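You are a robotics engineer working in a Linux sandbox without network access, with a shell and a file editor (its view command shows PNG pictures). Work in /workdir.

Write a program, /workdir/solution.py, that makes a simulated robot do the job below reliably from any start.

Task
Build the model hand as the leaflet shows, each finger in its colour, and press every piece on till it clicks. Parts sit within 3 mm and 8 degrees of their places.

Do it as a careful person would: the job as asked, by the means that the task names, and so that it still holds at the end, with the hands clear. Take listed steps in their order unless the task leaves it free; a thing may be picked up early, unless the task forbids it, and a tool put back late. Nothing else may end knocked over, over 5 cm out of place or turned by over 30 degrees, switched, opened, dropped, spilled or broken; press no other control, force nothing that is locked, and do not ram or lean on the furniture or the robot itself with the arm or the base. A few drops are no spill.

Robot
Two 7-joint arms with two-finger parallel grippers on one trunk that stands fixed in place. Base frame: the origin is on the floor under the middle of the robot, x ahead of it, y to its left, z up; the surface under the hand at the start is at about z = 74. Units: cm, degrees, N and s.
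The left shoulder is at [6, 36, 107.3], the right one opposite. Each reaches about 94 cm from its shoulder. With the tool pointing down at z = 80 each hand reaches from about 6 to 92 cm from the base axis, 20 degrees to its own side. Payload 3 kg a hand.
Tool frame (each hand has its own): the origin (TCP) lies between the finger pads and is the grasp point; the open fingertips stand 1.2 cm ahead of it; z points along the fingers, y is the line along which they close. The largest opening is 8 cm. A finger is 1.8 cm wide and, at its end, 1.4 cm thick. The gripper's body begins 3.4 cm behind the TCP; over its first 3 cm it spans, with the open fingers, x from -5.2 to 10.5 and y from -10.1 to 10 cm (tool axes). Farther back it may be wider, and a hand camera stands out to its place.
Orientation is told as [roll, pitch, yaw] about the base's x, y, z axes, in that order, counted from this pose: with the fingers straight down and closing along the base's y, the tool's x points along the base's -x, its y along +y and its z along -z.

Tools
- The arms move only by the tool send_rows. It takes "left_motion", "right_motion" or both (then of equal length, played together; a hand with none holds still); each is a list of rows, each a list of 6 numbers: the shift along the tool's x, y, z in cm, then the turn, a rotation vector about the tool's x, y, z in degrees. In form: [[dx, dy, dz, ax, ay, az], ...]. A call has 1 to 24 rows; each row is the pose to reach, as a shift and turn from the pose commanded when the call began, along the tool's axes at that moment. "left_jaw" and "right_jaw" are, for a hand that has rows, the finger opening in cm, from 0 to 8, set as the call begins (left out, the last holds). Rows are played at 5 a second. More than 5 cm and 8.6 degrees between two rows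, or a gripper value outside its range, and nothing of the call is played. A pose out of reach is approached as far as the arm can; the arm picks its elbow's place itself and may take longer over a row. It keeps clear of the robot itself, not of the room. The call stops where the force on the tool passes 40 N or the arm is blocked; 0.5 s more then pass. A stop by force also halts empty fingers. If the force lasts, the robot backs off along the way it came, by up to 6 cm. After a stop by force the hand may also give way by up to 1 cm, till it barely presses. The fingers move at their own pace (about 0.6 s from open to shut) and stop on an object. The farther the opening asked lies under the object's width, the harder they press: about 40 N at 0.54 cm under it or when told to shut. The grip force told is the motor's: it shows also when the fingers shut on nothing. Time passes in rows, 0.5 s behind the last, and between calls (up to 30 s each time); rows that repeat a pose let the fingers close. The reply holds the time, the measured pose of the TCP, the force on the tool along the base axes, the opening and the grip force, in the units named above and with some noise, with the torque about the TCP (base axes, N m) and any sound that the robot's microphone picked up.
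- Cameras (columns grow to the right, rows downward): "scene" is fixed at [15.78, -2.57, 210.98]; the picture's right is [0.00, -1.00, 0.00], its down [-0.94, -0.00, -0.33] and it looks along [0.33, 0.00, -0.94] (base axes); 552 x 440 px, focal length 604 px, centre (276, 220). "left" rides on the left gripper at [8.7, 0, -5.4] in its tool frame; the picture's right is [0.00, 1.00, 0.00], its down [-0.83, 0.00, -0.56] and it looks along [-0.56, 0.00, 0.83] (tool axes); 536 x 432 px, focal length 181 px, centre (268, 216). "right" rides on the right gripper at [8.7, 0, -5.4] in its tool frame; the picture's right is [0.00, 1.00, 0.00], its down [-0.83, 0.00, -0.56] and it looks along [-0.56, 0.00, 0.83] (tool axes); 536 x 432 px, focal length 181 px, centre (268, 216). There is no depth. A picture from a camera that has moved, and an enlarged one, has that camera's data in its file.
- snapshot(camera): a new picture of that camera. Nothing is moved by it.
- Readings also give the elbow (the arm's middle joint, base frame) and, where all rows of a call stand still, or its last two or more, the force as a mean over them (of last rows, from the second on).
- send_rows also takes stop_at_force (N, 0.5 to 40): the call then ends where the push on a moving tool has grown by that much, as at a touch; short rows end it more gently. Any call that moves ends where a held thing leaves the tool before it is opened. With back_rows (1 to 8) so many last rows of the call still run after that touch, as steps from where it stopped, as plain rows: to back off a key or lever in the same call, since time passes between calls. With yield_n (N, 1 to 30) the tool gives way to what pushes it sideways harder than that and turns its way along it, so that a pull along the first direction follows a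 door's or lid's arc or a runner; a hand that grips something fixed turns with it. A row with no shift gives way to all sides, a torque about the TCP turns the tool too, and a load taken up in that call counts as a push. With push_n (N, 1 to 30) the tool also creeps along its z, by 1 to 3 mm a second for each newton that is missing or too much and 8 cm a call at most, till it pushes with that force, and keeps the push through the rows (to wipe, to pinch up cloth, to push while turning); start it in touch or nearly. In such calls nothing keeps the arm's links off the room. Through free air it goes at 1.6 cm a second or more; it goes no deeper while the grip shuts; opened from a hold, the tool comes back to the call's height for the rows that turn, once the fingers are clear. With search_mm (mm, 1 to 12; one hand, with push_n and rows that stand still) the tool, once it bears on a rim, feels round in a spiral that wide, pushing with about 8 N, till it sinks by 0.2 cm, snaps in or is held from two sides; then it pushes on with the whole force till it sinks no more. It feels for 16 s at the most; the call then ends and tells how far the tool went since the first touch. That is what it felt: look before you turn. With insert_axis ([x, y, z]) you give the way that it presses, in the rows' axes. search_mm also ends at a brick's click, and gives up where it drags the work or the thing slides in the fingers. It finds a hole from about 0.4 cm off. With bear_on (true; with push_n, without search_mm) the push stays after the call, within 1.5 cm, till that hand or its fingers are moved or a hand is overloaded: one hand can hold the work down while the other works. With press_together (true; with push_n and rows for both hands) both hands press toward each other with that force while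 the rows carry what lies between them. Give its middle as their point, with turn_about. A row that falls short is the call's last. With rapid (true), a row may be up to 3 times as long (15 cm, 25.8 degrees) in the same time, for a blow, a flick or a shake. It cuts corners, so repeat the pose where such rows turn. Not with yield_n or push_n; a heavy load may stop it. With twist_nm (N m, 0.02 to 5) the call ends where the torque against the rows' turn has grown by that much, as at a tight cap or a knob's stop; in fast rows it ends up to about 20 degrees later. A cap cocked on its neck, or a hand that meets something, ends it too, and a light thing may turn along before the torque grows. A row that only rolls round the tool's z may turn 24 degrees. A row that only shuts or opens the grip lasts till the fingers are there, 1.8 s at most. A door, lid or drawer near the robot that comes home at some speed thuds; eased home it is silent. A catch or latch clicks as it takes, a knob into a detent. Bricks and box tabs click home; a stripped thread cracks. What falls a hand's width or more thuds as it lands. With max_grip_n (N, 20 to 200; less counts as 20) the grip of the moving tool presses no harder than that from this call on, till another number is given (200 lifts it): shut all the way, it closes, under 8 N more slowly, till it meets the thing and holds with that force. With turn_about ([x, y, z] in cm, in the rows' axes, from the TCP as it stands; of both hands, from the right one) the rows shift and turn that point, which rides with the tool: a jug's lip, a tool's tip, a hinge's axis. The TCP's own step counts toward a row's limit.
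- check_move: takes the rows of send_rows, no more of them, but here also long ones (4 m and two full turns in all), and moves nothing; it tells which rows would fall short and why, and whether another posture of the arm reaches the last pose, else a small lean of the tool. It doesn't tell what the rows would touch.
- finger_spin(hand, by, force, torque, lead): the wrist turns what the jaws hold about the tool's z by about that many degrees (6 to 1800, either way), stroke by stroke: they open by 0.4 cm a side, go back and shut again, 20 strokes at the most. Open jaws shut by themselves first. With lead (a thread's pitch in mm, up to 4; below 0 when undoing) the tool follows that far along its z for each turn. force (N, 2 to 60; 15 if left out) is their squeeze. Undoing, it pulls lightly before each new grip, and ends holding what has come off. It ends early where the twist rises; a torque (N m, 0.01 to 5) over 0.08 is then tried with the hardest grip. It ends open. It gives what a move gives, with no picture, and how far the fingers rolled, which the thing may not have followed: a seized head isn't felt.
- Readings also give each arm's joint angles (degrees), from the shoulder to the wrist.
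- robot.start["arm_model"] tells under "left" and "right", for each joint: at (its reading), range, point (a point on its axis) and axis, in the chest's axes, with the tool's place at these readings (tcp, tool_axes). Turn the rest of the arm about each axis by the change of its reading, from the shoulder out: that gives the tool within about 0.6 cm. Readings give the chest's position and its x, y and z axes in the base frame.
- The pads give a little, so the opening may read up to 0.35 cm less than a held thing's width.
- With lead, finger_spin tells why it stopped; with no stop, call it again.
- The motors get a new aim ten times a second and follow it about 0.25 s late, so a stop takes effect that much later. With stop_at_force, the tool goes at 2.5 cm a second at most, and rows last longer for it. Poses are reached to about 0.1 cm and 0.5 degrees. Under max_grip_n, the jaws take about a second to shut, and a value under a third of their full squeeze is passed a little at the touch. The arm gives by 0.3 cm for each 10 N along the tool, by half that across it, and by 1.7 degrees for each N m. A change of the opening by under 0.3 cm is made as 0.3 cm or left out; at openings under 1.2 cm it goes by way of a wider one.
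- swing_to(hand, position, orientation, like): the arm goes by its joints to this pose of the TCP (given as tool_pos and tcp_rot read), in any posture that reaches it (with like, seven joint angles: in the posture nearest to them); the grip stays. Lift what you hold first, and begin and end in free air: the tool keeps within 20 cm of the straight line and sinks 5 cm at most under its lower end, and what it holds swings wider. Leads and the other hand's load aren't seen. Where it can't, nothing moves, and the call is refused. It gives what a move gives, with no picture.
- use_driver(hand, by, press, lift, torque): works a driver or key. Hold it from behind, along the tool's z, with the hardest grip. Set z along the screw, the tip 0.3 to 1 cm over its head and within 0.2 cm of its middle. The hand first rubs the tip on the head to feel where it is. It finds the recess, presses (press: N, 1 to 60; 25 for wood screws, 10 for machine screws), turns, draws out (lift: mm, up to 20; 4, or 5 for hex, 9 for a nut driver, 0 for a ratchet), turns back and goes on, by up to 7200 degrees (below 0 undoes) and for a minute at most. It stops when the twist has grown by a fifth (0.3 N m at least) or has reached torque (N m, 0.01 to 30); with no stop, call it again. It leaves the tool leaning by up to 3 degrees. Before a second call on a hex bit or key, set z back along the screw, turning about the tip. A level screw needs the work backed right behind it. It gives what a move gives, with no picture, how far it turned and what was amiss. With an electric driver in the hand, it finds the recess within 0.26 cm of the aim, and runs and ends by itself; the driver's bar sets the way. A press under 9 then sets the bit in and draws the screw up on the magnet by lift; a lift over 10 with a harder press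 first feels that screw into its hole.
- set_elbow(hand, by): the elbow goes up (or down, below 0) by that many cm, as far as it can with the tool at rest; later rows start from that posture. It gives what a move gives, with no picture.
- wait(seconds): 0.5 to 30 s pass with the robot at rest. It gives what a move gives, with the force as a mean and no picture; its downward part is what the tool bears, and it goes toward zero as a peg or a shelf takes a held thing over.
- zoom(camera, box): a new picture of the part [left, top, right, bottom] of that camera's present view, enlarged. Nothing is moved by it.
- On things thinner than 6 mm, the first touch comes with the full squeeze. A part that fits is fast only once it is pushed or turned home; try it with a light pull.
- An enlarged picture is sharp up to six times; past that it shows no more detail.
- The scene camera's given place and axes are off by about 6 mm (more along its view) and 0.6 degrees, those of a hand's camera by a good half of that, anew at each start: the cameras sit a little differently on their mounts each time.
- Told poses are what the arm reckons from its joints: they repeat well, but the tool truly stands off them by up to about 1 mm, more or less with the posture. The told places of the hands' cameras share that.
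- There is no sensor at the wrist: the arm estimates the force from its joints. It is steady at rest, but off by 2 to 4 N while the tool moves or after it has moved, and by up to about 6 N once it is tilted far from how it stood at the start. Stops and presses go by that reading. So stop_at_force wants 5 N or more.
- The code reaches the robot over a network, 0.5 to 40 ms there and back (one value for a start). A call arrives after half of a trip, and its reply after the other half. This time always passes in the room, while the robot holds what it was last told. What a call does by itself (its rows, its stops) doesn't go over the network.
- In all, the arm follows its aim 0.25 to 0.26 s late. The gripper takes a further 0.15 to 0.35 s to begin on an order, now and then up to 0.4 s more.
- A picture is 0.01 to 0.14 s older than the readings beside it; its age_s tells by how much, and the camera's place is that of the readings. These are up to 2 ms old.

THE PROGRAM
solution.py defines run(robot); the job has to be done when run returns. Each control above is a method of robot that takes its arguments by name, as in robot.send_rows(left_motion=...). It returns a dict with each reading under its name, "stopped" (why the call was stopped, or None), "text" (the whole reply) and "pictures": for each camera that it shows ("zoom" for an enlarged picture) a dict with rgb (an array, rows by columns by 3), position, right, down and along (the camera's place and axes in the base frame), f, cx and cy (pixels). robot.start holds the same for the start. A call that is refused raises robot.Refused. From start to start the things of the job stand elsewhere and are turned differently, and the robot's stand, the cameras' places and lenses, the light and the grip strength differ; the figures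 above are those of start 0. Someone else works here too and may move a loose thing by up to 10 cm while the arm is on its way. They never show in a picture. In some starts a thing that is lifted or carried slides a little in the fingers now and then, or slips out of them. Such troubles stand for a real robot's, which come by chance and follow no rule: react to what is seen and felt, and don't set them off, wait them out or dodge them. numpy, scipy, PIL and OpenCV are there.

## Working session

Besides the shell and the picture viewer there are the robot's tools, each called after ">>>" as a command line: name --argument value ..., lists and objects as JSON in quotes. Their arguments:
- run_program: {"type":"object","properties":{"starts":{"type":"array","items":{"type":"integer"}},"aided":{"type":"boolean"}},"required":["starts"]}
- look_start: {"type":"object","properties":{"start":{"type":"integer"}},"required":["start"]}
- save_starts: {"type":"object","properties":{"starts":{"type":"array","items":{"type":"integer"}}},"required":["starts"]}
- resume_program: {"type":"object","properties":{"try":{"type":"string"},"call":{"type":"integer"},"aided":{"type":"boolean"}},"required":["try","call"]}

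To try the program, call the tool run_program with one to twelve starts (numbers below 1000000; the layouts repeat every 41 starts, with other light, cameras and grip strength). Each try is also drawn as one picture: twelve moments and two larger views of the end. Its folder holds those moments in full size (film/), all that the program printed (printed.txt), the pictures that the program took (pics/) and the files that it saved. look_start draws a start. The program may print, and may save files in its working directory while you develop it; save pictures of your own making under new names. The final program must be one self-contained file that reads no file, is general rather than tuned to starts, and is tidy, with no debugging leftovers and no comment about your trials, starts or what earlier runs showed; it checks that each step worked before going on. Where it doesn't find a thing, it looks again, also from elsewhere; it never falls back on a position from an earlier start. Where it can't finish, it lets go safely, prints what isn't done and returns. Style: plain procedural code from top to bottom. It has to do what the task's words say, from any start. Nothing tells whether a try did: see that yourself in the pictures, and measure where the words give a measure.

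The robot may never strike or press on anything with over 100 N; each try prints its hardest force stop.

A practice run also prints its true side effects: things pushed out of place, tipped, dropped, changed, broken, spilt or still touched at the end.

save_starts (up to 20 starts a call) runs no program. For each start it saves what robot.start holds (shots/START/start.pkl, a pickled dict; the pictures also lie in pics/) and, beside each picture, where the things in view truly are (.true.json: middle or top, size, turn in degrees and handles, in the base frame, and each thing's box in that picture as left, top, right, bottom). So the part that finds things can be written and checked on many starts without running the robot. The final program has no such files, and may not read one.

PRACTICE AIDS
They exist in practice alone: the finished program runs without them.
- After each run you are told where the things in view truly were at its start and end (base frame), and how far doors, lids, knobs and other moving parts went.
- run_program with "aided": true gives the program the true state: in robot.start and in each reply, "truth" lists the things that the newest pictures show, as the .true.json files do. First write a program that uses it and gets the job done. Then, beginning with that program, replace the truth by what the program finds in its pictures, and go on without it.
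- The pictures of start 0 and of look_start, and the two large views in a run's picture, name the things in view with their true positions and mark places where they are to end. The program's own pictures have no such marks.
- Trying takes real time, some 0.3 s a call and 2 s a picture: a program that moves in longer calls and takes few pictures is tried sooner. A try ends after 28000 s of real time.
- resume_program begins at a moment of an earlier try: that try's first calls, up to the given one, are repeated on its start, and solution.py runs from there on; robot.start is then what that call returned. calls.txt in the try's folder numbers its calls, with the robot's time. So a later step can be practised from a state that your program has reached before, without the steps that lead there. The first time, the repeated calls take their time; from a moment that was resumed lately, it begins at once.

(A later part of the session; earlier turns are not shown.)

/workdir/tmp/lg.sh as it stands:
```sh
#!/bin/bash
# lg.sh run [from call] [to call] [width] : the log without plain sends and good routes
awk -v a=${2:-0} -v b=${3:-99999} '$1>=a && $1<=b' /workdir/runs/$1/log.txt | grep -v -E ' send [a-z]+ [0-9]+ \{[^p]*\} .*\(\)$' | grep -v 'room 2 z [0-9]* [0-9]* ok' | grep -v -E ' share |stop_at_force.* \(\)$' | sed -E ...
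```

>>> run_program --starts '[656,660,664,668,672,678,679,683,686,689,692,695]' --aided true

```text
start 656: the program ran to its end; ended at 1015 s after 773 calls; force stops 0; side effects: none; picture: runs/052_start656/film.png
truly, at the start (base frame, cm): wrist stand middle [55.3, -4.6, 77.8], turned -148.0 degrees; printed palm middle [88.7, -25.2, 75.2], turned 135.0 degrees; red knuckle joint middle [62.0, 34.4, 75.0], turned 57.0 degrees; red finger tip middle [73.3, -7.9, 74.9], turned 170.0 degrees; orange knuckle joint middle [76.1, 7.9, 74.9], turned -56.0 degrees; orange finger joint middle [68.4, -2.6, 74.9], turned 2.0 degrees; orange finger tip middle [73.0, 16.3, 74.8], turned -172.0 degrees; yellow knuckle joint middle [60.5, -17.9, 74.9], turned 86.0 degrees; yellow finger joint middle [78.0, 14.1, 74.9], turned -46.0 degrees; yellow finger tip middle [69.9, -15.9, 74.8], turned -98.0 degrees; green knuckle joint middle [50.5, -22.5, 74.9], turned -157.0 degrees; green finger joint middle [51.9, 24.9, 74.9], turned 143.0 degrees; green finger tip middle [70.6, 10.4, 74.8], turned -73.0 degrees; blue knuckle joint middle [75.8, -13.9, 74.9], turned 118.0 degrees; blue finger joint middle [55.9, -39.3, 74.8], turned 149.0 degrees; blue finger tip middle [68.0, 5.3, 74.7], turned -64.0 degrees
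truly, at the end (base frame, cm): wrist stand middle [48.1, -2.2, 77.8], turned -1.0 degrees; printed palm middle [46.4, -2.1, 85.0], turned 0.0 degrees; red knuckle joint middle [41.3, -2.1, 85.8], turned 97.0 degrees; red finger tip middle [41.3, -2.1, 88.3], turned 52.0 degrees; orange knuckle joint middle [44.7, -2.1, 90.8], turned -53.0 degrees; orange finger joint middle [44.7, -2.1, 93.7], turned -80.0 degrees; orange finger tip middle [44.7, -2.1, 95.6], turned 63.0 degrees; yellow knuckle joint middle [47.0, -2.1, 91.3], turned -89.0 degrees; yellow finger joint middle [47.0, -2.1, 94.6], turned -85.0 degrees; yellow finger tip middle [47.0, -2.1, 96.7], turned -93.0 degrees; green knuckle joint middle [49.3, -2.2, 90.8], turned -90.0 degrees; green finger joint middle [49.3, -2.2, 93.9], turned -129.0 degrees; green finger tip middle [49.3, -2.2, 95.8], turned -89.0 degrees; blue knuckle joint middle [51.6, -2.2, 89.8], turned -91.0 degrees; blue finger joint middle [51.6, -2.2, 92.3], turned -89.0 degrees; blue finger tip middle [51.6, -2.2, 93.9], turned -88.0 degrees
green knuckle: it is not where it was seen
The model hand is built.

start 660: the program ran to its end; ended at 1102 s after 771 calls; force stops 1, the hardest at 40 N; side effects: none; picture: runs/052_start660/film.png
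truly, at the start (base frame, cm): wrist stand middle [65.1, -10.7, 77.8], turned -95.0 degrees; printed palm middle [80.1, -13.5, 75.2], turned 64.0 degrees; red knuckle joint middle [80.4, 3.3, 75.0], turned 34.0 degrees; red finger tip middle [61.0, 18.4, 74.9], turned -138.0 degrees; orange knuckle joint middle [51.0, -8.0, 74.9], turned 151.0 degrees; orange finger joint middle [65.9, -43.8, 74.9], turned 46.0 degrees; orange finger tip middle [52.9, 18.7, 74.8], turned 9.0 degrees; yellow knuckle joint middle [56.0, -37.9, 75.8], turned -94.0 degrees; yellow finger joint middle [77.2, 23.5, 74.9], turned 165.0 degrees; yellow finger tip middle [68.5, -24.3, 74.8], turned -103.0 degrees; green knuckle joint middle [87.6, -22.5, 74.9], turned -56.0 degrees; green finger joint middle [56.1, 24.1, 74.9], turned -156.0 degrees; green finger tip middle [68.6, 14.3, 75.7], turned 48.0 degrees; blue knuckle joint middle [90.6, -28.2, 74.9], turned 43.0 degrees; blue finger joint middle [74.0, -15.2, 74.8], turned 171.0 degrees; blue finger tip middle [56.2, -7.9, 74.7], turned -50.0 degrees
truly, at the end (base frame, cm): wrist stand middle [48.0, 6.0, 77.8], turned 0.0 degrees; printed palm middle [46.3, 6.0, 85.0], turned 0.0 degrees; red knuckle joint middle [41.2, 6.0, 85.8], turned 92.0 degrees; red finger tip middle [41.2, 5.9, 88.3], turned 89.0 degrees; orange knuckle joint middle [44.5, 6.0, 90.8], turned -128.0 degrees; orange finger joint middle [44.5, 6.0, 93.7], turned 98.0 degrees; orange finger tip middle [44.5, 5.9, 95.6], turned 124.0 degrees; yellow knuckle joint middle [46.9, 6.0, 91.3], turned -96.0 degrees; yellow finger joint middle [46.9, 5.9, 94.6], turned 18.0 degrees; yellow finger tip middle [47.0, 5.9, 96.7], turned -90.0 degrees; green knuckle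 joint middle [49.2, 6.0, 90.8], turned -72.0 degrees; green finger joint middle [49.2, 5.9, 93.9], turned -83.0 degrees; green finger tip middle [49.2, 5.9, 95.8], turned -55.0 degrees; blue knuckle joint middle [51.5, 6.0, 89.8], turned -116.0 degrees; blue finger joint middle [51.5, 6.0, 92.3], turned -85.0 degrees; blue finger tip middle [51.5, 6.0, 93.9], turned -98.0 degrees
The model hand is built.

start 664: the program ran to its end; ended at 271 s after 204 calls; force stops 0; side effects: model orange0 is still touched; picture: runs/052_start664/film.png
truly, at the start (base frame, cm): wrist stand middle [62.7, -4.0, 77.8], turned 2.0 degrees; printed palm middle [73.1, -26.6, 79.3], turned -90.0 degrees; red knuckle joint middle [54.6, 20.6, 75.0], turned 81.0 degrees; red finger tip middle [55.3, 27.4, 74.9], turned 108.0 degrees; orange knuckle joint middle [66.8, 9.1, 75.8], turned -111.0 degrees; orange finger joint middle [50.0, -20.1, 75.8], turned -13.0 degrees; orange finger tip middle [37.3, 12.2, 74.8], turned 147.0 degrees; yellow knuckle joint middle [69.1, -38.5, 74.9], turned -61.0 degrees; yellow finger joint middle [77.1, 22.4, 74.9], turned -23.0 degrees; yellow finger tip middle [83.5, -28.6, 74.8], turned -14.0 degrees; green knuckle joint middle [66.7, -14.2, 74.9], turned 75.0 degrees; green finger joint middle [77.0, 11.9, 74.9], turned 109.0 degrees; green finger tip middle [71.0, 30.4, 74.8], turned 4.0 degrees; blue knuckle joint middle [85.3, -19.2, 74.9], turned 172.0 degrees; blue finger joint middle [54.8, 8.6, 74.8], turned -58.0 degrees; blue finger tip middle [66.2, 20.6, 75.6], turned 132.0 degrees
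truly, at the end (base frame, cm): wrist stand middle [48.1, -4.1, 77.8], turned 0.0 degrees; printed palm middle [46.4, -4.1, 85.0], turned 0.0 degrees; red knuckle joint middle [41.3, -4.1, 85.8], turned 93.0 degrees; red finger tip middle [41.3, -4.1, 88.3], turned 90.0 degrees; orange knuckle joint middle [63.7, 14.5, 102.3], turned -129.0 degrees; orange finger joint middle [50.0, -20.1, 75.8], turned -13.0 degrees; orange finger tip middle [37.3, 12.2, 74.8], turned 147.0 degrees; yellow knuckle joint middle [69.1, -38.5, 74.9], turned -61.0 degrees; yellow finger joint middle [77.1, 22.4, 74.9], turned -23.0 degrees; yellow finger tip middle [83.5, -28.6, 74.8], turned -14.0 degrees; green knuckle joint middle [66.7, -14.2, 74.9], turned 75.0 degrees; green finger joint middle [77.0, 11.9, 74.9], turned 109.0 degrees; green finger tip middle [71.0, 30.4, 74.8], turned 4.0 degrees; blue knuckle joint middle [85.3, -19.2, 74.9], turned 172.0 degrees; blue finger joint middle [54.8, 8.6, 74.8], turned -58.0 degrees; blue finger tip middle [66.2, 20.6, 75.6], turned 132.0 degrees
orange knuckle: no way there for the left hand
orange knuckle: no way there for the left hand
orange knuckle: no way there for the left hand
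orange knuckle: the left hand didn't get there: out of reach
orange knuckle: the left hand didn't get there: out of reach
orange knuckle: the left hand didn't get there: out of reach
orange knuckle: the left hand didn't get there: out of reach
orange knuckle: the left hand didn't get there: out of reach
orange knuckle: the left hand didn't get there: out of reach
orange knuckle: the left hand didn't get there: out of reach
left hand: the left hand didn't get there: out of reach
left hand: the left hand didn't get there: out of reach
Not done: orange knuckle, yellow knuckle, green knuckle, blue knuckle, orange middle, yellow middle, green middle, blue middle, orange tip, yellow tip, green tip, blue tip, last check

start 668: the program ran to its end; ended at 1044 s after 741 calls; force stops 0; side effects: none; picture: runs/052_start668/film.png
truly, at the start (base frame, cm): wrist stand middle [67.6, -1.6, 77.8], turned -149.0 degrees; printed palm middle [92.9, -25.9, 75.5], turned -125.0 degrees; red knuckle joint middle [83.4, 13.9, 75.0], turned -99.0 degrees; red finger tip middle [79.5, 27.1, 74.9], turned 144.0 degrees; orange knuckle joint middle [82.7, -0.8, 74.9], turned -70.0 degrees; orange finger joint middle [56.2, -22.5, 74.9], turned 117.0 degrees; orange finger tip middle [76.6, 18.8, 74.8], turned -37.0 degrees; yellow knuckle joint middle [81.5, 4.6, 74.9], turned 102.0 degrees; yellow finger joint middle [64.5, 16.4, 75.8], turned -166.0 degrees; yellow finger tip middle [54.4, -13.1, 74.8], turned 110.0 degrees; green knuckle joint middle [74.7, -40.3, 74.9], turned 105.0 degrees; green finger joint middle [61.8, 28.7, 75.8], turned -65.0 degrees; green finger tip middle [60.4, 10.9, 75.7], turned -104.0 degrees; blue knuckle joint middle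 [57.4, -40.0, 74.9], turned 84.0 degrees; blue finger joint middle [77.1, -16.7, 74.8], turned 39.0 degrees; blue finger tip middle [42.1, 14.0, 74.7], turned -30.0 degrees
truly, at the end (base frame, cm): wrist stand middle [47.8, 0.0, 77.8], turned 0.0 degrees; printed palm middle [46.1, 0.0, 85.0], turned 0.0 degrees; red knuckle joint middle [41.0, 0.0, 85.8], turned 89.0 degrees; red finger tip middle [41.0, 0.0, 88.3], turned 54.0 degrees; orange knuckle joint middle [44.4, 0.0, 90.8], turned -94.0 degrees; orange finger joint middle [44.4, -0.1, 93.7], turned 84.0 degrees; orange finger tip middle [44.4, -0.1, 95.6], turned 87.0 degrees; yellow knuckle joint middle [46.7, 0.0, 91.3], turned -88.0 degrees; yellow finger joint middle [46.7, 0.0, 94.6], turned -89.0 degrees; yellow finger tip middle [46.7, 0.0, 96.7], turned -89.0 degrees; green knuckle joint middle [49.0, -0.1, 90.8], turned -92.0 degrees; green finger joint middle [49.0, -0.1, 93.9], turned -89.0 degrees; green finger tip middle [49.0, -0.1, 95.8], turned -90.0 degrees; blue knuckle joint middle [51.3, -0.1, 89.8], turned -91.0 degrees; blue finger joint middle [51.3, -0.1, 92.3], turned -77.0 degrees; blue finger tip middle [51.3, -0.1, 93.9], turned -87.0 degrees
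The model hand is built.

start 672: the program ran to its end; ended at 1038 s after 739 calls; force stops 0; side effects: none; picture: runs/052_start672/film.png
truly, at the start (base frame, cm): wrist stand middle [61.8, -11.6, 77.8], turned -89.0 degrees; printed palm middle [76.9, -14.5, 75.2], turned 87.0 degrees; red knuckle joint middle [51.3, 1.4, 75.0], turned 75.0 degrees; red finger tip middle [73.7, 20.1, 74.9], turned -103.0 degrees; orange knuckle joint middle [71.5, 9.9, 75.0], turned -19.0 degrees; orange finger joint middle [61.8, -46.2, 74.9], turned 104.0 degrees; orange finger tip middle [51.4, 16.5, 74.8], turned 44.0 degrees; yellow knuckle joint middle [74.7, 3.6, 74.9], turned -76.0 degrees; yellow finger joint middle [74.2, 8.5, 74.9], turned -19.0 degrees; yellow finger tip middle [46.1, -13.0, 74.8], turned -112.0 degrees; green knuckle joint middle [37.5, -30.7, 74.9], turned -49.0 degrees; green finger joint middle [53.1, -12.1, 74.9], turned 45.0 degrees; green finger tip middle [61.9, -2.6, 74.8], turned -123.0 degrees; blue knuckle joint middle [58.0, -44.0, 74.9], turned -26.0 degrees; blue finger joint middle [69.7, -28.5, 74.8], turned 139.0 degrees; blue finger tip middle [49.4, 6.5, 74.7], turned -92.0 degrees
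truly, at the end (base frame, cm): wrist stand middle [42.9, -5.9, 77.8], turned 0.0 degrees; printed palm middle [41.2, -5.9, 85.0], turned 0.0 degrees; red knuckle joint middle [36.1, -5.9, 85.8], turned 106.0 degrees; red finger tip middle [36.1, -6.0, 88.3], turned 84.0 degrees; orange knuckle joint middle [39.5, -5.9, 90.8], turned 176.0 degrees; orange finger joint middle [39.5, -5.9, 93.7], turned -97.0 degrees; orange finger tip middle [39.5, -5.9, 95.6], turned 111.0 degrees; yellow knuckle joint middle [41.8, -5.9, 91.3], turned -76.0 degrees; yellow finger joint middle [41.8, -5.9, 94.6], turned -76.0 degrees; yellow finger tip middle [41.8, -5.9, 96.7], turned -57.0 degrees; green knuckle joint middle [44.1, -5.9, 90.8], turned -96.0 degrees; green finger joint middle [44.1, -5.9, 93.9], turned -98.0 degrees; green finger tip middle [44.1, -5.9, 95.8], turned 53.0 degrees; blue knuckle joint middle [46.4, -5.9, 89.8], turned -92.0 degrees; blue finger joint middle [46.4, -5.9, 92.3], turned -88.0 degrees; blue finger tip middle [46.4, -6.0, 93.9], turned -79.0 degrees
The model hand is built.

start 678: the program ran to its end; ended at 1214 s after 934 calls; force stops 0; side effects: none; picture: runs/052_start678/film.png
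truly, at the start (base frame, cm): wrist stand middle [68.2, -10.8, 77.8], turned -93.0 degrees; printed palm middle [84.9, -22.8, 78.7], turned -5.0 degrees; red knuckle joint middle [57.9, -14.0, 75.0], turned -88.0 degrees; red finger tip middle [76.3, 26.6, 74.9], turned 55.0 degrees; orange knuckle joint middle [57.2, 7.2, 74.9], turned 43.0 degrees; orange finger joint middle [60.7, -31.1, 75.8], turned 30.0 degrees; orange finger tip middle [79.6, 2.7, 74.8], turned 106.0 degrees; yellow knuckle joint middle [71.2, -37.7, 74.9], turned 120.0 degrees; yellow finger joint middle [81.9, -5.7, 74.9], turned -3.0 degrees; yellow finger tip middle [73.8, -23.9, 74.8], turned -33.0 degrees; green knuckle joint middle [58.4, -46.0, 75.0], turned -88.0 degrees; green finger joint middle [63.5, 29.2, 74.9], turned 128.0 degrees; green finger tip middle [79.2, 19.0, 74.8], turned -2.0 degrees; blue knuckle joint middle [79.3, -42.2, 74.9], turned -53.0 degrees; blue finger joint middle [77.5, -18.0, 74.8], turned -121.0 degrees; blue finger tip middle [78.6, 8.5, 74.7], turned 87.0 degrees
truly, at the end (base frame, cm): wrist stand middle [48.2, -4.0, 77.8], turned 0.0 degrees; printed palm middle [46.5, -4.0, 85.0], turned 0.0 degrees; red knuckle joint middle [41.4, -4.0, 85.8], turned 92.0 degrees; red finger tip middle [41.4, -4.0, 88.3], turned 90.0 degrees; orange knuckle joint middle [44.7, -4.0, 90.8], turned -83.0 degrees; orange finger joint middle [44.7, -3.9, 93.7], turned -91.0 degrees; orange finger tip middle [44.7, -3.9, 95.6], turned 110.0 degrees; yellow knuckle joint middle [47.0, -4.0, 91.3], turned -91.0 degrees; yellow finger joint middle [47.1, -3.9, 94.6], turned -128.0 degrees; yellow finger tip middle [47.1, -3.9, 96.7], turned -85.0 degrees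; green knuckle joint middle [49.3, -4.0, 90.8], turned 59.0 degrees; green finger joint middle [49.3, -4.0, 93.9], turned -91.0 degrees; green finger tip middle [49.3, -4.0, 95.8], turned -21.0 degrees; blue knuckle joint middle [51.7, -4.1, 89.8], turned -89.0 degrees; blue finger joint middle [51.8, -4.2, 92.3], turned -93.0 degrees; blue finger tip middle [51.8, -4.3, 93.9], turned -95.0 degrees
stand: it slipped out of the fingers
orange tip: it slipped out of the fingers
green tip: it slipped out of the fingers
The model hand is built.

start 679: the program ran to its end; ended at 1080 s after 840 calls; force stops 0; side effects: none; picture: runs/052_start679/film.png
truly, at the start (base frame, cm): wrist stand middle [54.1, -4.7, 77.8], turned 19.0 degrees; printed palm middle [72.6, -14.3, 75.2], turned 163.0 degrees; red knuckle joint middle [69.6, 0.4, 75.0], turned -28.0 degrees; red finger tip middle [55.0, 13.8, 74.9], turned -5.0 degrees; orange knuckle joint middle [71.1, 30.9, 74.9], turned -89.0 degrees; orange finger joint middle [70.0, -31.1, 74.9], turned -95.0 degrees; orange finger tip middle [48.6, 6.8, 74.8], turned 166.0 degrees; yellow knuckle joint middle [88.2, -22.4, 74.9], turned -139.0 degrees; yellow finger joint middle [56.2, 28.8, 74.9], turned -169.0 degrees; yellow finger tip middle [75.7, -40.0, 74.8], turned 42.0 degrees; green knuckle joint middle [56.7, -41.4, 75.2], turned -34.0 degrees; green finger joint middle [77.1, 21.9, 74.9], turned -31.0 degrees; green finger tip middle [49.8, 36.1, 74.8], turned -43.0 degrees; blue knuckle joint middle [52.9, -26.7, 74.9], turned -113.0 degrees; blue finger joint middle [49.9, -18.5, 74.8], turned -174.0 degrees; blue finger tip middle [48.5, 11.2, 74.7], turned 85.0 degrees
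truly, at the end (base frame, cm): wrist stand middle [48.1, -6.1, 77.8], turned 0.0 degrees; printed palm middle [46.4, -6.1, 85.0], turned 0.0 degrees; red knuckle joint middle [41.3, -6.0, 85.8], turned 79.0 degrees; red finger tip middle [41.3, -6.0, 88.3], turned -12.0 degrees; orange knuckle joint middle [44.7, -6.1, 90.8], turned -50.0 degrees; orange finger joint middle [44.7, -6.1, 93.7], turned 67.0 degrees; orange finger tip middle [44.7, -6.1, 95.6], turned 81.0 degrees; yellow knuckle joint middle [47.0, -6.1, 91.3], turned -53.0 degrees; yellow finger joint middle [47.0, -6.2, 94.6], turned -89.0 degrees; yellow finger tip middle [47.0, -6.2, 96.7], turned -125.0 degrees; green knuckle joint middle [49.2, -6.1, 90.8], turned -128.0 degrees; green finger joint middle [49.2, -6.1, 93.9], turned -88.0 degrees; green finger tip middle [49.2, -6.1, 95.8], turned -111.0 degrees; blue knuckle joint middle [51.6, -6.1, 89.8], turned -87.0 degrees; blue finger joint middle [51.6, -6.1, 92.3], turned -90.0 degrees; blue finger tip middle [51.6, -6.1, 93.9], turned -99.0 degrees
red tip: it slipped out of the fingers
yellow tip: it slipped out of the fingers
The model hand is built.

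start 683: the program ran to its end; ended at 1003 s after 735 calls; force stops 0; side effects: none; picture: runs/052_start683/film.png
truly, at the start (base frame, cm): wrist stand middle [60.9, -12.7, 77.8], turned 83.0 degrees; printed palm middle [89.8, -27.9, 75.5], turned 94.0 degrees; red knuckle joint middle [76.6, 10.4, 75.0], turned 84.0 degrees; red finger tip middle [82.6, 6.6, 74.9], turned 156.0 degrees; orange knuckle joint middle [79.9, 18.0, 74.9], turned -66.0 degrees; orange finger joint middle [66.9, -38.0, 75.8], turned -15.0 degrees; orange finger tip middle [72.7, 0.2, 74.8], turned -12.0 degrees; yellow knuckle joint middle [72.8, -38.3, 74.9], turned -160.0 degrees; yellow finger joint middle [83.7, -3.7, 74.9], turned -113.0 degrees; yellow finger tip middle [74.3, -6.9, 74.8], turned 153.0 degrees; green knuckle joint middle [51.1, -25.9, 74.9], turned -128.0 degrees; green finger joint middle [73.1, -16.3, 74.9], turned 122.0 degrees; green finger tip middle [52.4, 21.5, 74.8], turned 47.0 degrees; blue knuckle joint middle [77.5, -42.3, 74.9], turned -174.0 degrees; blue finger joint middle [71.5, -45.5, 74.8], turned 54.0 degrees; blue finger tip middle [58.6, 8.2, 74.7], turned 49.0 degrees
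truly, at the end (base frame, cm): wrist stand middle [47.8, -4.1, 77.8], turned 0.0 degrees; printed palm middle [46.1, -4.1, 85.0], turned -1.0 degrees; red knuckle joint middle [41.0, -4.0, 85.8], turned 95.0 degrees; red finger tip middle [41.0, -4.0, 88.3], turned 123.0 degrees; orange knuckle joint middle [44.3, -4.1, 90.8], turned -68.0 degrees; orange finger joint middle [44.3, -4.1, 93.7], turned -91.0 degrees; orange finger tip middle [44.3, -4.1, 95.6], turned -86.0 degrees; yellow knuckle joint middle [46.6, -4.1, 91.3], turned -89.0 degrees; yellow finger joint middle [46.6, -4.1, 94.6], turned -85.0 degrees; yellow finger tip middle [46.6, -4.1, 96.7], turned -88.0 degrees; green knuckle joint middle [49.0, -4.1, 90.8], turned -92.0 degrees; green finger joint middle [49.0, -4.1, 93.9], turned -88.0 degrees; green finger tip middle [49.0, -4.1, 95.8], turned -92.0 degrees; blue knuckle joint middle [51.2, -4.2, 89.8], turned -90.0 degrees; blue finger joint middle [51.3, -4.2, 92.3], turned -88.0 degrees; blue finger tip middle [51.3, -4.2, 93.9], turned -76.0 degrees
The model hand is built.

start 686: the program ran to its end; ended at 1185 s after 934 calls; force stops 0; side effects: none; picture: runs/052_start686/film.png
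truly, at the start (base frame, cm): wrist stand middle [61.8, -5.3, 77.8], turned -81.0 degrees; printed palm middle [76.3, -15.2, 78.8], turned -125.0 degrees; red knuckle joint middle [49.8, -3.2, 75.0], turned 48.0 degrees; red finger tip middle [76.7, 25.3, 74.9], turned -118.0 degrees; orange knuckle joint middle [73.2, 6.3, 74.9], turned 155.0 degrees; orange finger joint middle [74.4, 0.2, 74.9], turned -124.0 degrees; orange finger tip middle [64.9, 37.0, 74.8], turned 16.0 degrees; yellow knuckle joint middle [44.6, 3.4, 74.9], turned -35.0 degrees; yellow finger joint middle [52.8, 14.4, 74.9], turned -167.0 degrees; yellow finger tip middle [50.0, -29.1, 74.8], turned -98.0 degrees; green knuckle joint middle [78.6, -32.8, 74.9], turned -90.0 degrees; green finger joint middle [64.3, 14.7, 75.8], turned 50.0 degrees; green finger tip middle [66.0, 21.2, 75.7], turned 128.0 degrees; blue knuckle joint middle [67.9, -29.3, 74.9], turned -152.0 degrees; blue finger joint middle [64.2, -40.8, 74.8], turned 36.0 degrees; blue finger tip middle [45.6, 23.1, 74.7], turned 28.0 degrees
truly, at the end (base frame, cm): wrist stand middle [48.0, -10.1, 77.8], turned 0.0 degrees; printed palm middle [46.3, -10.1, 85.0], turned 0.0 degrees; red knuckle joint middle [41.2, -10.1, 85.8], turned 96.0 degrees; red finger tip middle [41.2, -10.1, 88.3], turned 61.0 degrees; orange knuckle joint middle [44.6, -10.1, 90.8], turned -82.0 degrees; orange finger joint middle [44.6, -10.1, 93.7], turned 84.0 degrees; orange finger tip middle [44.6, -10.1, 95.6], turned -92.0 degrees; yellow knuckle joint middle [46.9, -10.1, 91.3], turned -85.0 degrees; yellow finger joint middle [46.9, -10.2, 94.6], turned 95.0 degrees; yellow finger tip middle [46.9, -10.2, 96.7], turned -74.0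 degrees; green knuckle joint middle [49.2, -10.1, 90.8], turned -88.0 degrees; green finger joint middle [49.2, -10.2, 93.9], turned -82.0 degrees; green finger tip middle [49.2, -10.2, 95.8], turned 31.0 degrees; blue knuckle joint middle [51.5, -10.1, 89.8], turned -89.0 degrees; blue finger joint middle [51.5, -10.2, 92.3], turned 22.0 degrees; blue finger tip middle [51.5, -10.2, 93.9], turned -41.0 degrees
yellow middle: it slipped out of the fingers
green middle: it slipped out of the fingers
blue middle: it slipped out of the fingers
green tip: it slipped out of the fingers
blue tip: it slipped out of the fingers
blue tip: it slipped out of the fingers
The model hand is built.

start 689: the program ran to its end; ended at 1060 s after 789 calls; force stops 0; side effects: none; picture: runs/052_start689/film.png
truly, at the start (base frame, cm): wrist stand middle [55.5, -8.3, 77.8], turned 3.0 degrees; printed palm middle [79.7, -34.9, 75.2], turned 96.0 degrees; red knuckle joint middle [80.3, 0.9, 75.0], turned 82.0 degrees; red finger tip middle [77.2, 0.4, 74.9], turned 7.0 degrees; orange knuckle joint middle [62.0, 10.1, 74.9], turned 109.0 degrees; orange finger joint middle [72.8, -6.0, 74.9], turned -147.0 degrees; orange finger tip middle [70.9, 25.7, 75.7], turned 172.0 degrees; yellow knuckle joint middle [59.7, -20.6, 75.8], turned 21.0 degrees; yellow finger joint middle [63.8, 13.1, 74.9], turned -108.0 degrees; yellow finger tip middle [50.1, -20.6, 74.8], turned -10.0 degrees; green knuckle joint middle [67.7, -38.3, 74.9], turned -56.0 degrees; green finger joint middle [80.4, 34.5, 74.9], turned -117.0 degrees; green finger tip middle [50.9, 24.5, 74.8], turned -54.0 degrees; blue knuckle joint middle [83.3, -8.6, 74.9], turned 102.0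 degrees; blue finger joint middle [55.3, 1.7, 74.8], turned 28.0 degrees; blue finger tip middle [55.5, 34.3, 74.7], turned -50.0 degrees
truly, at the end (base frame, cm): wrist stand middle [47.9, -8.0, 77.8], turned 0.0 degrees; printed palm middle [46.2, -8.0, 85.0], turned 0.0 degrees; red knuckle joint middle [41.1, -8.0, 85.8], turned 90.0 degrees; red finger tip middle [41.1, -8.0, 88.3], turned 23.0 degrees; orange knuckle joint middle [44.5, -8.0, 90.8], turned -69.0 degrees; orange finger joint middle [44.5, -8.0, 93.7], turned -88.0 degrees; orange finger tip middle [44.5, -8.0, 95.6], turned -90.0 degrees; yellow knuckle joint middle [46.8, -8.0, 91.3], turned -92.0 degrees; yellow finger joint middle [46.8, -7.9, 94.6], turned -87.0 degrees; yellow finger tip middle [46.8, -7.9, 96.7], turned -86.0 degrees; green knuckle joint middle [49.1, -8.0, 90.8], turned -92.0 degrees; green finger joint middle [49.1, -8.0, 93.9], turned -91.0 degrees; green finger tip middle [49.1, -8.0, 95.8], turned -92.0 degrees; blue knuckle joint middle [51.4, -8.0, 89.8], turned -91.0 degrees; blue finger joint middle [51.4, -8.0, 92.3], turned -84.0 degrees; blue finger tip middle [51.4, -8.0, 93.9], turned -88.0 degrees
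yellow knuckle: it doesn't click home
blue tip: it is not where it was seen
The model hand is built.

start 692: the program ran to its end; ended at 1106 s after 761 calls; force stops 0; side effects: none; picture: runs/052_start692/film.png
truly, at the start (base frame, cm): wrist stand middle [52.8, -14.5, 77.8], turned 83.0 degrees; printed palm middle [92.3, -21.2, 78.7], turned 83.0 degrees; red knuckle joint middle [55.6, 17.9, 75.1], turned -170.0 degrees; red finger tip middle [68.4, -18.0, 74.9], turned -101.0 degrees; orange knuckle joint middle [55.8, 30.9, 74.9], turned 161.0 degrees; orange finger joint middle [64.3, 0.3, 74.9], turned 42.0 degrees; orange finger tip middle [52.7, 17.0, 74.8], turned -9.0 degrees; yellow knuckle joint middle [70.4, -49.0, 74.9], turned 179.0 degrees; yellow finger joint middle [74.2, -14.6, 74.9], turned 156.0 degrees; yellow finger tip middle [41.7, -23.5, 74.8], turned -103.0 degrees; green knuckle joint middle [81.5, -17.6, 74.9], turned 118.0 degrees; green finger joint middle [66.1, 4.6, 75.8], turned 40.0 degrees; green finger tip middle [46.3, 3.9, 74.8], turned 2.0 degrees; blue knuckle joint middle [58.8, -41.6, 75.9], turned -81.0 degrees; blue finger joint middle [54.6, 4.0, 74.8], turned 95.0 degrees; blue finger tip middle [46.4, 17.9, 74.7], turned 151.0 degrees
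truly, at the end (base frame, cm): wrist stand middle [47.8, -9.9, 77.8], turned -1.0 degrees; printed palm middle [46.1, -9.9, 85.0], turned 0.0 degrees; red knuckle joint middle [41.0, -9.9, 85.8], turned -19.0 degrees; red finger tip middle [41.0, -9.9, 88.3], turned 51.0 degrees; orange knuckle joint middle [44.4, -9.9, 90.8], turned -64.0 degrees; orange finger joint middle [44.4, -9.9, 93.7], turned 90.0 degrees; orange finger tip middle [44.4, -9.9, 95.6], turned -91.0 degrees; yellow knuckle joint middle [46.7, -9.9, 91.3], turned -88.0 degrees; yellow finger joint middle [46.7, -9.9, 94.6], turned -90.0 degrees; yellow finger tip middle [46.7, -9.9, 96.7], turned -88.0 degrees; green knuckle joint middle [49.0, -9.9, 90.8], turned -84.0 degrees; green finger joint middle [49.0, -9.9, 93.9], turned -113.0 degrees; green finger tip middle [49.0, -9.9, 95.8], turned -76.0 degrees; blue knuckle joint middle [51.3, -10.0, 89.8], turned -86.0 degrees; blue finger joint middle [51.3, -10.0, 92.3], turned -73.0 degrees; blue finger tip middle [51.3, -10.0, 93.9], turned -89.0 degrees
The model hand is built.

start 695: the program ran to its end; ended at 899 s after 679 calls; force stops 0; side effects: none; picture: runs/052_start695/film.png
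truly, at the start (base frame, cm): wrist stand middle [50.0, -8.1, 77.8], turned 136.0 degrees; printed palm middle [86.1, -29.7, 75.2], turned -50.0 degrees; red knuckle joint middle [66.8, 28.2, 75.0], turned 95.0 degrees; red finger tip middle [66.1, -4.0, 74.9], turned 111.0 degrees; orange knuckle joint middle [71.8, 3.2, 74.9], turned 50.0 degrees; orange finger joint middle [65.8, -45.0, 74.9], turned 72.0 degrees; orange finger tip middle [55.7, -19.1, 74.8], turned 52.0 degrees; yellow knuckle joint middle [53.6, -37.6, 75.5], turned 65.0 degrees; yellow finger joint middle [77.7, -3.3, 74.9], turned -69.0 degrees; yellow finger tip middle [73.1, -17.6, 74.8], turned 125.0 degrees; green knuckle joint middle [68.5, -31.7, 74.9], turned 8.0 degrees; green finger joint middle [72.0, 16.6, 74.9], turned -101.0 degrees; green finger tip middle [76.2, 9.3, 74.8], turned -36.0 degrees; blue knuckle joint middle [49.9, -26.1, 74.9], turned 102.0 degrees; blue finger joint middle [68.0, -38.0, 74.9], turned -128.0 degrees; blue finger tip middle [53.7, 0.6, 74.7], turned 22.0 degrees
truly, at the end (base frame, cm): wrist stand middle [43.0, -10.1, 77.8], turned 0.0 degrees; printed palm middle [41.3, -10.1, 85.0], turned 1.0 degrees; red knuckle joint middle [36.2, -10.1, 85.8], turned -179.0 degrees; red finger tip middle [36.2, -10.2, 88.3], turned 77.0 degrees; orange knuckle joint middle [39.6, -10.1, 90.8], turned 47.0 degrees; orange finger joint middle [39.6, -10.1, 93.7], turned -96.0 degrees; orange finger tip middle [39.6, -10.1, 95.6], turned -88.0 degrees; yellow knuckle joint middle [41.9, -10.1, 91.3], turned -83.0 degrees; yellow finger joint middle [41.9, -10.1, 94.6], turned -79.0 degrees; yellow finger tip middle [41.9, -10.1, 96.7], turned -91.0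 degrees; green knuckle joint middle [44.2, -10.1, 90.8], turned -92.0 degrees; green finger joint middle [44.2, -10.1, 93.9], turned -80.0 degrees; green finger tip middle [44.2, -10.1, 95.8], turned -86.0 degrees; blue knuckle joint middle [46.4, -10.0, 89.8], turned -89.0 degrees; blue finger joint middle [46.5, -10.0, 92.3], turned 119.0 degrees; blue finger tip middle [46.5, -10.0, 93.9], turned 96.0 degrees
red knuckle: it is not where it was seen
The model hand is built.
```

```bash
cd /workdir; bash tmp/lg.sh 052_start664 170 260 260; cat dev/p5_move.py
```

```text
170 t243 r397 route left roll -48 room -0.30 z 123 1 ()
170 t243 r397 route left roll 312 room -0.30 z 123 1 ()
170 t243 r397 detour left 1.50
170 t243 r397 swing left 1.50 [48.76 21.04 75.64] ([5 10 0 135 0 35 13] [5 10 0 135 0 35 32] [14 10 -9 135 3 35 30])
172 t244 r400 REFUSED swing_to it found no way there; nothing moved
172 t244 r400 TROUBLE (orange knuckle) no way there for the left hand
172 t244 r400 travel:1370 < put_down:1719 < set_aside:1741 < do_step:1960
172 t244 r401 aside (orange knuckle) ([48.76 21.04 75.64] (89 -35))
172 t244 r401 route left roll -48 room -0.30 z 123 1 ()
172 t244 r401 route left roll 312 room -0.30 z 123 1 ()
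172 t244 r401 detour left 1.50
172 t244 r401 swing left 1.50 [48.76 21.04 75.64] ([5 10 0 135 0 35 13] [5 10 0 135 0 35 32] [14 10 -9 135 3 35 30])
174 t246 r404 REFUSED swing_to it found no way there; nothing moved
174 t246 r404 no swing or way left
174 t246 r404 route left roll 112 room -0.30 z 125 1 ()
174 t246 r404 route left roll -248 room -0.30 z 125 1 ()
175 t247 r405 route left roll -48 room -0.30 z 123 1 ()
175 t247 r405 route left roll 312 room -0.30 z 123 1 ()
175 t247 r405 detour left 1.50
175 t247 r405 swing left 1.50 [48.76 21.04 75.64] ([5 10 0 135 0 35 -8] [5 10 0 135 0 35 32] [14 10 -9 135 3 35 30])
177 t248 r407 REFUSED swing_to it found no way there; nothing moved
177 t248 r407 TROUBLE (orange knuckle) no way there for the left hand
177 t248 r407 travel:1370 < put_down:1719 < set_aside:1741 < do_step:1960
177 t248 r408 aside (orange knuckle) ([48.76 21.04 75.64] (89 -35))
177 t248 r408 route left roll -48 room -0.30 z 123 1 ()
177 t248 r408 route left roll 312 room -0.30 z 123 1 ()
177 t248 r408 detour left 1.50
177 t248 r408 swing left 1.50 [48.76 21.04 75.64] ([5 10 0 135 0 35 -8] [5 10 0 135 0 35 32] [14 10 -9 135 3 35 30])
179 t250 r411 REFUSED swing_to it found no way there; nothing moved
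179 t250 r411 no swing or way left
179 t250 r411 route left roll 112 room -0.30 z 123 1 ()
179 t250 r411 route left roll -248 room -0.30 z 123 1 ()
180 t251 r412 TROUBLE (orange knuckle) the left hand didn't get there: out of reach
180 t251 r412 follow:1207 < move:1211 < travel:1368 < put_down:1719 < set_aside:1741 < do_step:1960
180 t251 r413 aside (orange knuckle) ([48.76 21.04 75.64] (89 -35))
180 t251 r413 route left roll -48 room -0.30 z 123 1 ()
180 t251 r413 route left roll 312 room -0.30 z 123 1 ()
180 t251 r413 detour left 1.50
180 t251 r413 swing left 1.50 [48.76 21.04 75.64] ([5 10 0 135 0 35 -9] [5 10 0 135 0 35 32] [14 10 -9 135 3 35 30])
182 t253 r415 REFUSED swing_to it found no way there; nothing moved
182 t253 r415 no swing or way left
182 t253 r415 route left roll 112 room -0.30 z 124 1 ()
182 t253 r416 route left roll -248 room -0.30 z 124 1 ()
183 t254 r417 TROUBLE (orange knuckle) the left hand didn't get there: out of reach
183 t254 r417 follow:1207 < move:1211 < travel:1368 < put_down:1719 < set_aside:1741 < do_step:1960
183 t254 r418 aside (orange knuckle) ([48.76 21.04 75.64] (89 -35))
183 t254 r418 route left roll -48 room -0.30 z 123 1 ()
183 t254 r418 route left roll 312 room -0.30 z 123 1 ()
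183 t254 r418 detour left 1.50
183 t254 r418 swing left 1.50 [48.76 21.04 75.64] ([5 10 0 135 0 35 -8] [5 10 0 135 0 35 32] [14 10 -9 135 3 35 30])
185 t255 r421 REFUSED swing_to it found no way there; nothing moved
185 t255 r421 no swing or way left
185 t255 r421 route left roll 112 room -0.30 z 125 1 ()
185 t255 r421 route left roll -248 room -0.30 z 125 1 ()
186 t256 r423 TROUBLE (orange knuckle) the left hand didn't get there: out of reach
186 t256 r423 follow:1207 < move:1211 < travel:1368 < put_down:1719 < set_aside:1741 < do_step:1960
186 t256 r423 aside (orange knuckle) ([48.76 21.04 75.64] (89 -35))
186 t256 r423 route left roll -48 room -0.30 z 123 1 ()
186 t256 r423 route left roll 312 room -0.30 z 123 1 ()
186 t256 r423 detour left 1.50
186 t256 r423 swing left 1.50 [48.76 21.04 75.64] ([5 10 0 135 0 35 -8] [5 10 0 135 0 35 32] [14 10 -9 135 3 35 30])
188 t258 r426 REFUSED swing_to it found no way there; nothing moved
188 t258 r426 no swing or way left
188 t258 r426 route left roll 112 room -0.30 z 123 1 ()
188 t258 r426 route left roll -248 room -0.30 z 123 1 ()
189 t259 r427 TROUBLE (orange knuckle) the left hand didn't get there: out of reach
189 t259 r427 follow:1207 < move:1211 < travel:1368 < put_down:1719 < set_aside:1741 < do_step:1960
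189 t259 r428 aside (orange knuckle) ([48.76 21.04 75.64] (89 -35))
189 t259 r428 route left roll -48 room -0.30 z 123 1 ()
189 t259 r428 route left roll 312 room -0.30 z 123 1 ()
189 t259 r428 detour left 1.50
189 t259 r428 swing left 1.50 [48.76 21.04 75.64] ([5 10 0 135 0 35 -9] [5 10 0 135 0 35 32] [14 10 -9 135 3 35 30])
191 t261 r431 REFUSED swing_to it found no way there; nothing moved
191 t261 r431 no swing or way left
191 t261 r431 route left roll 112 room -0.30 z 124 1 ()
191 t261 r431 route left roll -248 room -0.30 z 124 1 ()
192 t262 r432 TROUBLE (orange knuckle) the left hand didn't get there: out of reach
192 t262 r432 follow:1207 < move:1211 < travel:1368 < put_down:1719 < set_aside:1741 < do_step:1960
192 t262 r433 aside (orange knuckle) ([48.76 21.04 75.64] (89 -35))
192 t262 r433 route left roll -48 room -0.30 z 123 1 ()
192 t262 r433 route left roll 312 room -0.30 z 123 1 ()
192 t262 r433 detour left 1.50
192 t262 r433 swing left 1.50 [48.76 21.04 75.64] ([5 10 0 135 0 35 -8] [5 10 0 135 0 35 32] [14 10 -9 135 3 35 30])
194 t263 r436 REFUSED swing_to it found no way there; nothing moved
194 t263 r436 no swing or way left
194 t263 r436 route left roll 112 room -0.30 z 125 1 ()
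194 t263 r436 route left roll -248 room -0.30 z 125 1 ()
195 t264 r437 TROUBLE (orange knuckle) the left hand didn't get there: out of reach
195 t264 r437 follow:1207 < move:1211 < travel:1368 < put_down:1719 < set_aside:1741 < do_step:1960
195 t264 r438 aside (orange knuckle) ([48.76 21.04 75.64] (89 -35))
195 t264 r438 route left roll -48 room -0.30 z 123 1 ()
195 t264 r438 route left roll 312 room -0.30 z 123 1 ()
195 t264 r438 detour left 1.50
195 t264 r438 swing left 1.50 [48.76 21.04 75.64] ([5 10 0 135 0 35 -9] [5 10 0 135 0 35 32] [14 10 -9 135 3 35 30])
197 t266 r441 REFUSED swing_to it found no way there; nothing moved
197 t266 r441 no swing or way left
197 t266 r441 route left roll 112 room -0.30 z 123 1 ()
197 t266 r441 route left roll -248 room -0.30 z 123 1 ()
198 t267 r443 TROUBLE (orange knuckle) the left hand didn't get there: out of reach
198 t267 r443 follow:1207 < move:1211 < travel:1368 < put_down:1719 < set_aside:1741 < do_step:1960
198 t267 r443 aside (orange knuckle) ([48.76 21.04 75.64] (89 -35))
198 t267 r443 route left roll -48 room -0.30 z 123 1 ()
198 t267 r443 route left roll 312 room -0.30 z 123 1 ()
198 t267 r443 detour left 1.50
198 t267 r443 swing left 1.50 [48.76 21.04 75.64] ([5 10 0 135 0 35 -9] [5 10 0 135 0 35 32] [14 10 -9 135 3 35 30])
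200 t269 r447 REFUSED swing_to it found no way there; nothing moved
200 t269 r447 no swing or way left
200 t269 r447 route left roll 112 room -0.30 z 124 1 ()
200 t269 r447 route left roll -248 room -0.30 z 124 1 ()
201 t269 r448 route left roll 112 room -0.30 z 125 1 ()
201 t269 r448 route left roll -248 room -0.30 z 125 1 ()
201 t269 r448 detour left 1.50
201 t269 r448 swing left 1.50 [54. 34. 107.] ([5 10 0 135 0 35 -9] [5 10 0 135 0 35 -107] [7 10 -2 135 1 35 -107])
203 t270 r450 REFUSED swing_to it found no way there; nothing moved
203 t270 r450 no swing or way left
203 t270 r450 route left roll 112 room -0.30 z 125 1 ()
203 t270 r450 route left roll -248 room -0.30 z 125 1 ()


# ---------------------------------------------------------------- moving

# The room (cm) that a way should leave, and the least that it may.
AMPLE = 1.0
NO_WAY = (-0.3, None)
# How far (cm) a load may stick out once it has slid in the fingers.
SAG = 3.0


class Trouble(Exception):
    """A step didn't go as it should."""


def note(job, reply):
    """Keeps the readings of a reply."""
    for hand in SIDE:
        arm = job[hand]
        attitude = Rotation.from_euler('xyz', reply[hand + '_tcp_rot'], degrees=True).as_rotvec(degrees=True)
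        arm['tool'] = shift(*(arm['bias'] + reply[hand + '_tool_pos'])) @ turn(*attitude) @ DOWN
        arm['joints'], arm['gap'] = np.array(reply[hand + '_joint angles']), reply[hand + '_finger_gap']
    return reply


def rows_to(start, poses):
    """These poses as rows from the pose start; the turn keeps growing past half a circle."""
    rows = [np.zeros(6)]
    for step in np.linalg.inv(start) @ poses:
        near = turn_of(step)
        far = near - 360 * unit(near + 1e-9)
        rows.append(np.r_[step[:3, 3], min(near, far, key=lambda way: np.linalg.norm(way - rows[-1][3:]))])
    return np.array(rows[1:]).tolist()


def lean_and_yaw(T):
    """A tool's attitude as a yaw of the upright tool followed by a lean (a level rotation vector)."""
    lean = turn_of(turning((0, 0, -1), T[:3, 2]))
    return lean, heading((turn(*-lean) @ T)[:3, 1]) - 90


def between(a, b, about=0.0):
    """Row by row from a to b: straight, leaning evenly, and rolling the way round that is nearest to about."""
    (lean_a, yaw_a), (lean_b, yaw_b) = lean_and_yaw(a), lean_and_yaw(b)
    roll = about + wrap(yaw_b - yaw_a - about)
    count = int(max(apart(a, b)[0] / 4, (np.linalg.norm(lean_b - lean_a) + abs(roll)) / 7.5)) + 1
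    return [shift(*(a[:3, 3] + s * (b[:3, 3] - a[:3, 3])))
            @ turn(*(lean_a + s * (lean_b - lean_a))) @ turn(z=yaw_a + s * roll) @ DOWN
            for s in np.arange(1, count + 1) / count]


def check_load(job, hand, reply):
    """Notices a load that has gone, or that has slid down between the fingers."""
    arm = job[hand]
    if arm['load'] and arm['gap'] < 0.5:
        arm['load'] = None
        raise Trouble('it slipped out of the fingers')
    if arm['load'] and 'left the tool' in reply['text']:
        arm['sag'] = SAG
        raise Trouble('it slid down in the fingers')


def send(job, hand, poses, **options):
    """One call of rows through these poses."""
    arm = job[hand]
    reply = note(job, job['robot'].send_rows(**{hand + '_motion': rows_to(arm['tool'], poses)}, **options))
    log('send', hand, len(poses), options, arm['tool'][:3, 3], 'off', np.array(apart(arm['tool'], poses[-1])), arm['gap'], np.array(arm['joints']).round().astype(int), extra(reply))  # dbg
    check_load(job, hand, reply)
    return reply


def follow(job, hand, poses):
    """Takes the tool through these poses, which are a row apart."""
    for k in range(0, len(poses), 23):
        stretch = poses[k:k + 23]
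        reply = send(job, hand, stretch + stretch[-1:])
        distance, angle = apart(job[hand]['tool'], stretch[-1])
        if reply['stopped'] or distance > 1.5 or angle > 3:
            raise Trouble(f"the {hand} hand didn't get there: {reply['stopped'] or 'out of reach'}")


def move(job, hand, goal):
    follow(job, hand, between(job[hand]['tool'], goal))


def settle(job, hand, goal):
    """Takes out what a move has left between the tool and its goal."""
    for _ in range(2):
        distance, angle = apart(job[hand]['tool'], goal)
        if distance > 0.07 or angle > 0.4:
            move(job, hand, goal)


def feel(job, hand, goal, force):
    """Moves slowly toward the goal till something pushes back; gives how far the tool stayed short."""
    back = unit((job[hand]['tool'] - goal)[:3, 3])
    last = [shift(*(distance * back)) @ goal for distance in (0.4, 0.2, 0)]
    send(job, hand, between(job[hand]['tool'], last[0]) + last[1:], stop_at_force=force)
    return apart(job[hand]['tool'], goal)[0]


def jaws(job, hand, opening):
    if abs(job[hand]['gap'] - opening) > 0.15:
        send(job, hand, [job[hand]['tool']], **{hand + '_jaw': float(np.clip(opening, 0, 8))})


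def rooms_along(job, hand, postures):
    """The room that the arm, the fingers and their load have in each of these postures and on the way to it."""
    arm, other = job[hand], job[OTHER[hand]]
    other_limbs = limbs_at(other, other['joints'])
    cloud = np.vstack([obstacles(job, hand), gripper_cloud(other['tool'], other['load'], other['grip']),
                       *(other_limbs[:, None] + BALL)])
    parts = finger_shape(arm['gap'])
    if arm['load']:
        parts += [np.vstack([part, part + (0, 0, arm['sag'])]) for part in placed(arm['grip'], SHAPES[arm['load']])]
    bodies = solids(parts)

    def room(joints):
        T = forward(arm, joints)[0]
        return min(clearance(cloud, T, bodies), lowest(T, parts) - TABLE, body_room(job, T, cloud),
                   limb_room(job, hand, joints, cloud), cdist(limbs_at(arm, joints), other_limbs).min() - 12.5)

    rooms = np.array([room(joints) for joints in postures])
    for k in np.flatnonzero(np.minimum(rooms[:-1], rooms[1:]) < 2.5) if rooms.min() > -1 else ():
        rooms[k + 1] = min(rooms[k + 1], *map(room, np.linspace(postures[k], postures[k + 1], 4)[1:3]))
    return rooms


def route(job, hand, goal, above, slack):
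    """By rows to so far above the goal: up, across as low as there is room, and down. Gives (room, legs).
    The arm may arrive with this slack of strain over the least."""
    arm, end, cloud = job[hand], raised(goal, above), obstacles(job, hand)
    start, most = arm['tool'], posture(arm, goal)[0] + slack
    short = wrap(lean_and_yaw(goal)[1] - lean_and_yaw(start)[1])
    best = NO_WAY
    for roll in (short, short - np.copysign(360, short)):
        way = best
        for height in np.arange(min(start[2, 3], end[2, 3]), 125, 2.5):
            a, b = (raised(T, max(0, height - T[2, 3])) for T in (start, end))
            up, across, down = between(start, a), between(a, b, roll), between(b, end)
            postures = track(arm, arm['joints'], up + across + down + [goal])
            if (len(postures) > len(up + across + down) and strain_of(postures[-1]) < most
                    and all(limb_room(job, hand, joints, cloud) > -0.6 for joints in postures[len(up + across):])):
                room = rooms_along(job, hand, postures[len(up) - 1:len(up + across)]).min()
                legs = [leg for leg, origin in ((up, start), (across, a), (down, b))
                        if len(leg) > 1 or max(apart(origin, leg[0])) > 0.01]
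                way = max(way, (min(2, round(room, 1)), legs), key=rating)
            if way[0] == 2:
                break
        log('route', hand, 'roll', round(roll), 'room', way[0], 'z', round(height), 1, postures and postures[-1].round().astype(int) if way[0] < 2 else 'ok')  # dbg
        if way is not best:
            path = [T for leg in way[1] for T in leg] + [goal]
            marks = path[::-(len(path) // 24 + 1)][::-1]
            text = job['robot'].check_move(**{hand + '_motion': rows_to(start, marks)})['text']
            best = way if 'every row is in reach' in text else best
            if best is not way: log('check_move', text)  # dbg
        if best[0] >= AMPLE:
            break
    return best


def way_home(job, hand, T, joints, home):
    """From the tool pose T in this posture to a home posture, by rows as far as is good and then by the joints:
    (room, the poses from T on, the postures at which the joints take over and end)."""
    arm, home = job[hand], np.r_[home, np.clip(joints[6], *EASY[6])]
    best = -np.inf, [T], [joints, home]
    for rise in (6, 14, 22, 18, 10, 26):
        up = between(T, raised(T, rise))
        poses = [T] + up + between(up[-1], forward(arm, home)[0])
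        postures = [joints] + track(arm, joints, poses[1:])
        rooms = rooms_along(job, hand, postures)
        rooms[:len(up)] += np.maximum(0, 2 - rooms[0])
        for k in range(len(postures) - 1, -1, -2):
            room = min(1.5, rooms[:k + 1].min())
            if room > best[0]:
                room = min(room, rooms_along(job, hand, np.linspace(postures[k], home, 12)[1:]).min())
                best = max(best, (room, poses[:k + 1], [postures[k], home]), key=rating)
        if best[0] == 1.5:
            break
    return best


def detour(job, hand, goal, above):
    """By way of a home posture into the posture that suits the goal. Gives (room, legs)."""
    arm, descent = job[hand], between(goal, raised(goal, above))
    joints = posture(arm, goal)[1]
    arrival = [] if joints is None else track(arm, joints, descent)
    best = NO_WAY
    for home in HOMES:
        if len(arrival) == len(descent) and best[0] < 1.5:
            room, leaving, first = way_home(job, hand, arm['tool'], arm['joints'], home)
            more, coming, last = way_home(job, hand, descent[-1], arrival[-1], home)
            if len(track(arm, last[0], coming[::-1])) == len(coming):
                best = max(best, (min(room, more), [leaving, first[1], *last[::-1], coming[::-1]]), key=rating)
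    log('detour', hand, best[0])  # dbg
    return best


def swing(job, hand, joints):
    """Takes the arm into this posture by its joints; False if the robot finds no way."""
    T = forward(job[hand], joints)[0]
    attitude = Rotation.from_matrix((T @ DOWN)[:3, :3]).as_euler('xyz', degrees=True)
    try:
        reply = job['robot'].swing_to(hand=hand, position=T[:3, 3].tolist(), orientation=attitude.tolist(),
                                      like=joints.tolist())
    except job['robot'].Refused:
        return False
    log('swung', joints.round().astype(int), np.array(reply[hand + '_joint angles']).round().astype(int), extra(reply))  # dbg
    check_load(job, hand, note(job, reply))
    return True


def find_way(job, hand, goal, above):
    """The legs of a way to so far above the goal, or None. Where rows won't do, the arm changes its posture."""
    best = route(job, hand, goal, above, 80 if job[hand]['load'] else 50)
    if best[0] < AMPLE:
        best = max(best, detour(job, hand, goal, above), key=rating)
    if best[0] < AMPLE:
        best = max(best, route(job, hand, goal, above, np.inf), key=rating)
    if best[1] is not None and (best[0] < AMPLE or len(best[1]) > 3): log('swing' if len(best[1]) > 3 else 'tight', hand, best[0], goal[:3, 3], [leg.round().astype(int) for leg in best[1] if not isinstance(leg, list)])  # dbg
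    return best[1]


def take_way(job, hand, legs):
    """Goes along these legs, each a list of tool poses or a posture; False if there is no getting to the end."""
    for leg in legs or ():
        if isinstance(leg, list):
            follow(job, hand, leg)
        elif not swing(job, hand, leg):
            return False
    return legs is not None


def travel(job, hand, goal, above=0.0):
    """Takes the tool clear of everything to so far above the goal, if need be by way of its resting place."""
    if take_way(job, hand, find_way(job, hand, goal, above)):
        return
    log('no swing or way', hand)  # dbg
    if not take_way(job, hand, route(job, hand, rest_pose(hand), 0, np.inf)[1]):
        move(job, hand, raised(job[hand]['tool'], 3))
    if not take_way(job, hand, find_way(job, hand, goal, above)):
        raise Trouble(f'no way there for the {hand} hand')


def draw_in(job, hand):
    """Brings a hand that is far out toward its shoulder, as low over the table as there is room."""
    arm = job[hand]
    span = (arm['shoulder'] - arm['tool'][:3, 3]) * (1, 1, 0)
    beyond = np.linalg.norm(span) - 64
    for height in (0, 3, 6) if beyond > 4 else ():
        start = raised(arm['tool'], height)
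        up, across = between(arm['tool'], start), between(start, shift(*(beyond * unit(span))) @ start)
        postures = track(arm, arm['joints'], up + across)[len(up):]
        count = np.argmin([strain_of(joints) - 4 * k for k, joints in enumerate(postures)] or [0]) + 1
        if postures and rooms_along(job, hand, postures[:count]).min() > 0.8:
            follow(job, hand, up + across[:count])
            return


def rest(job, hand):
    """Takes a hand out of the way."""
    if apart(job[hand]['tool'], rest_pose(hand))[0] > 2:
        travel(job, hand, rest_pose(hand))
```

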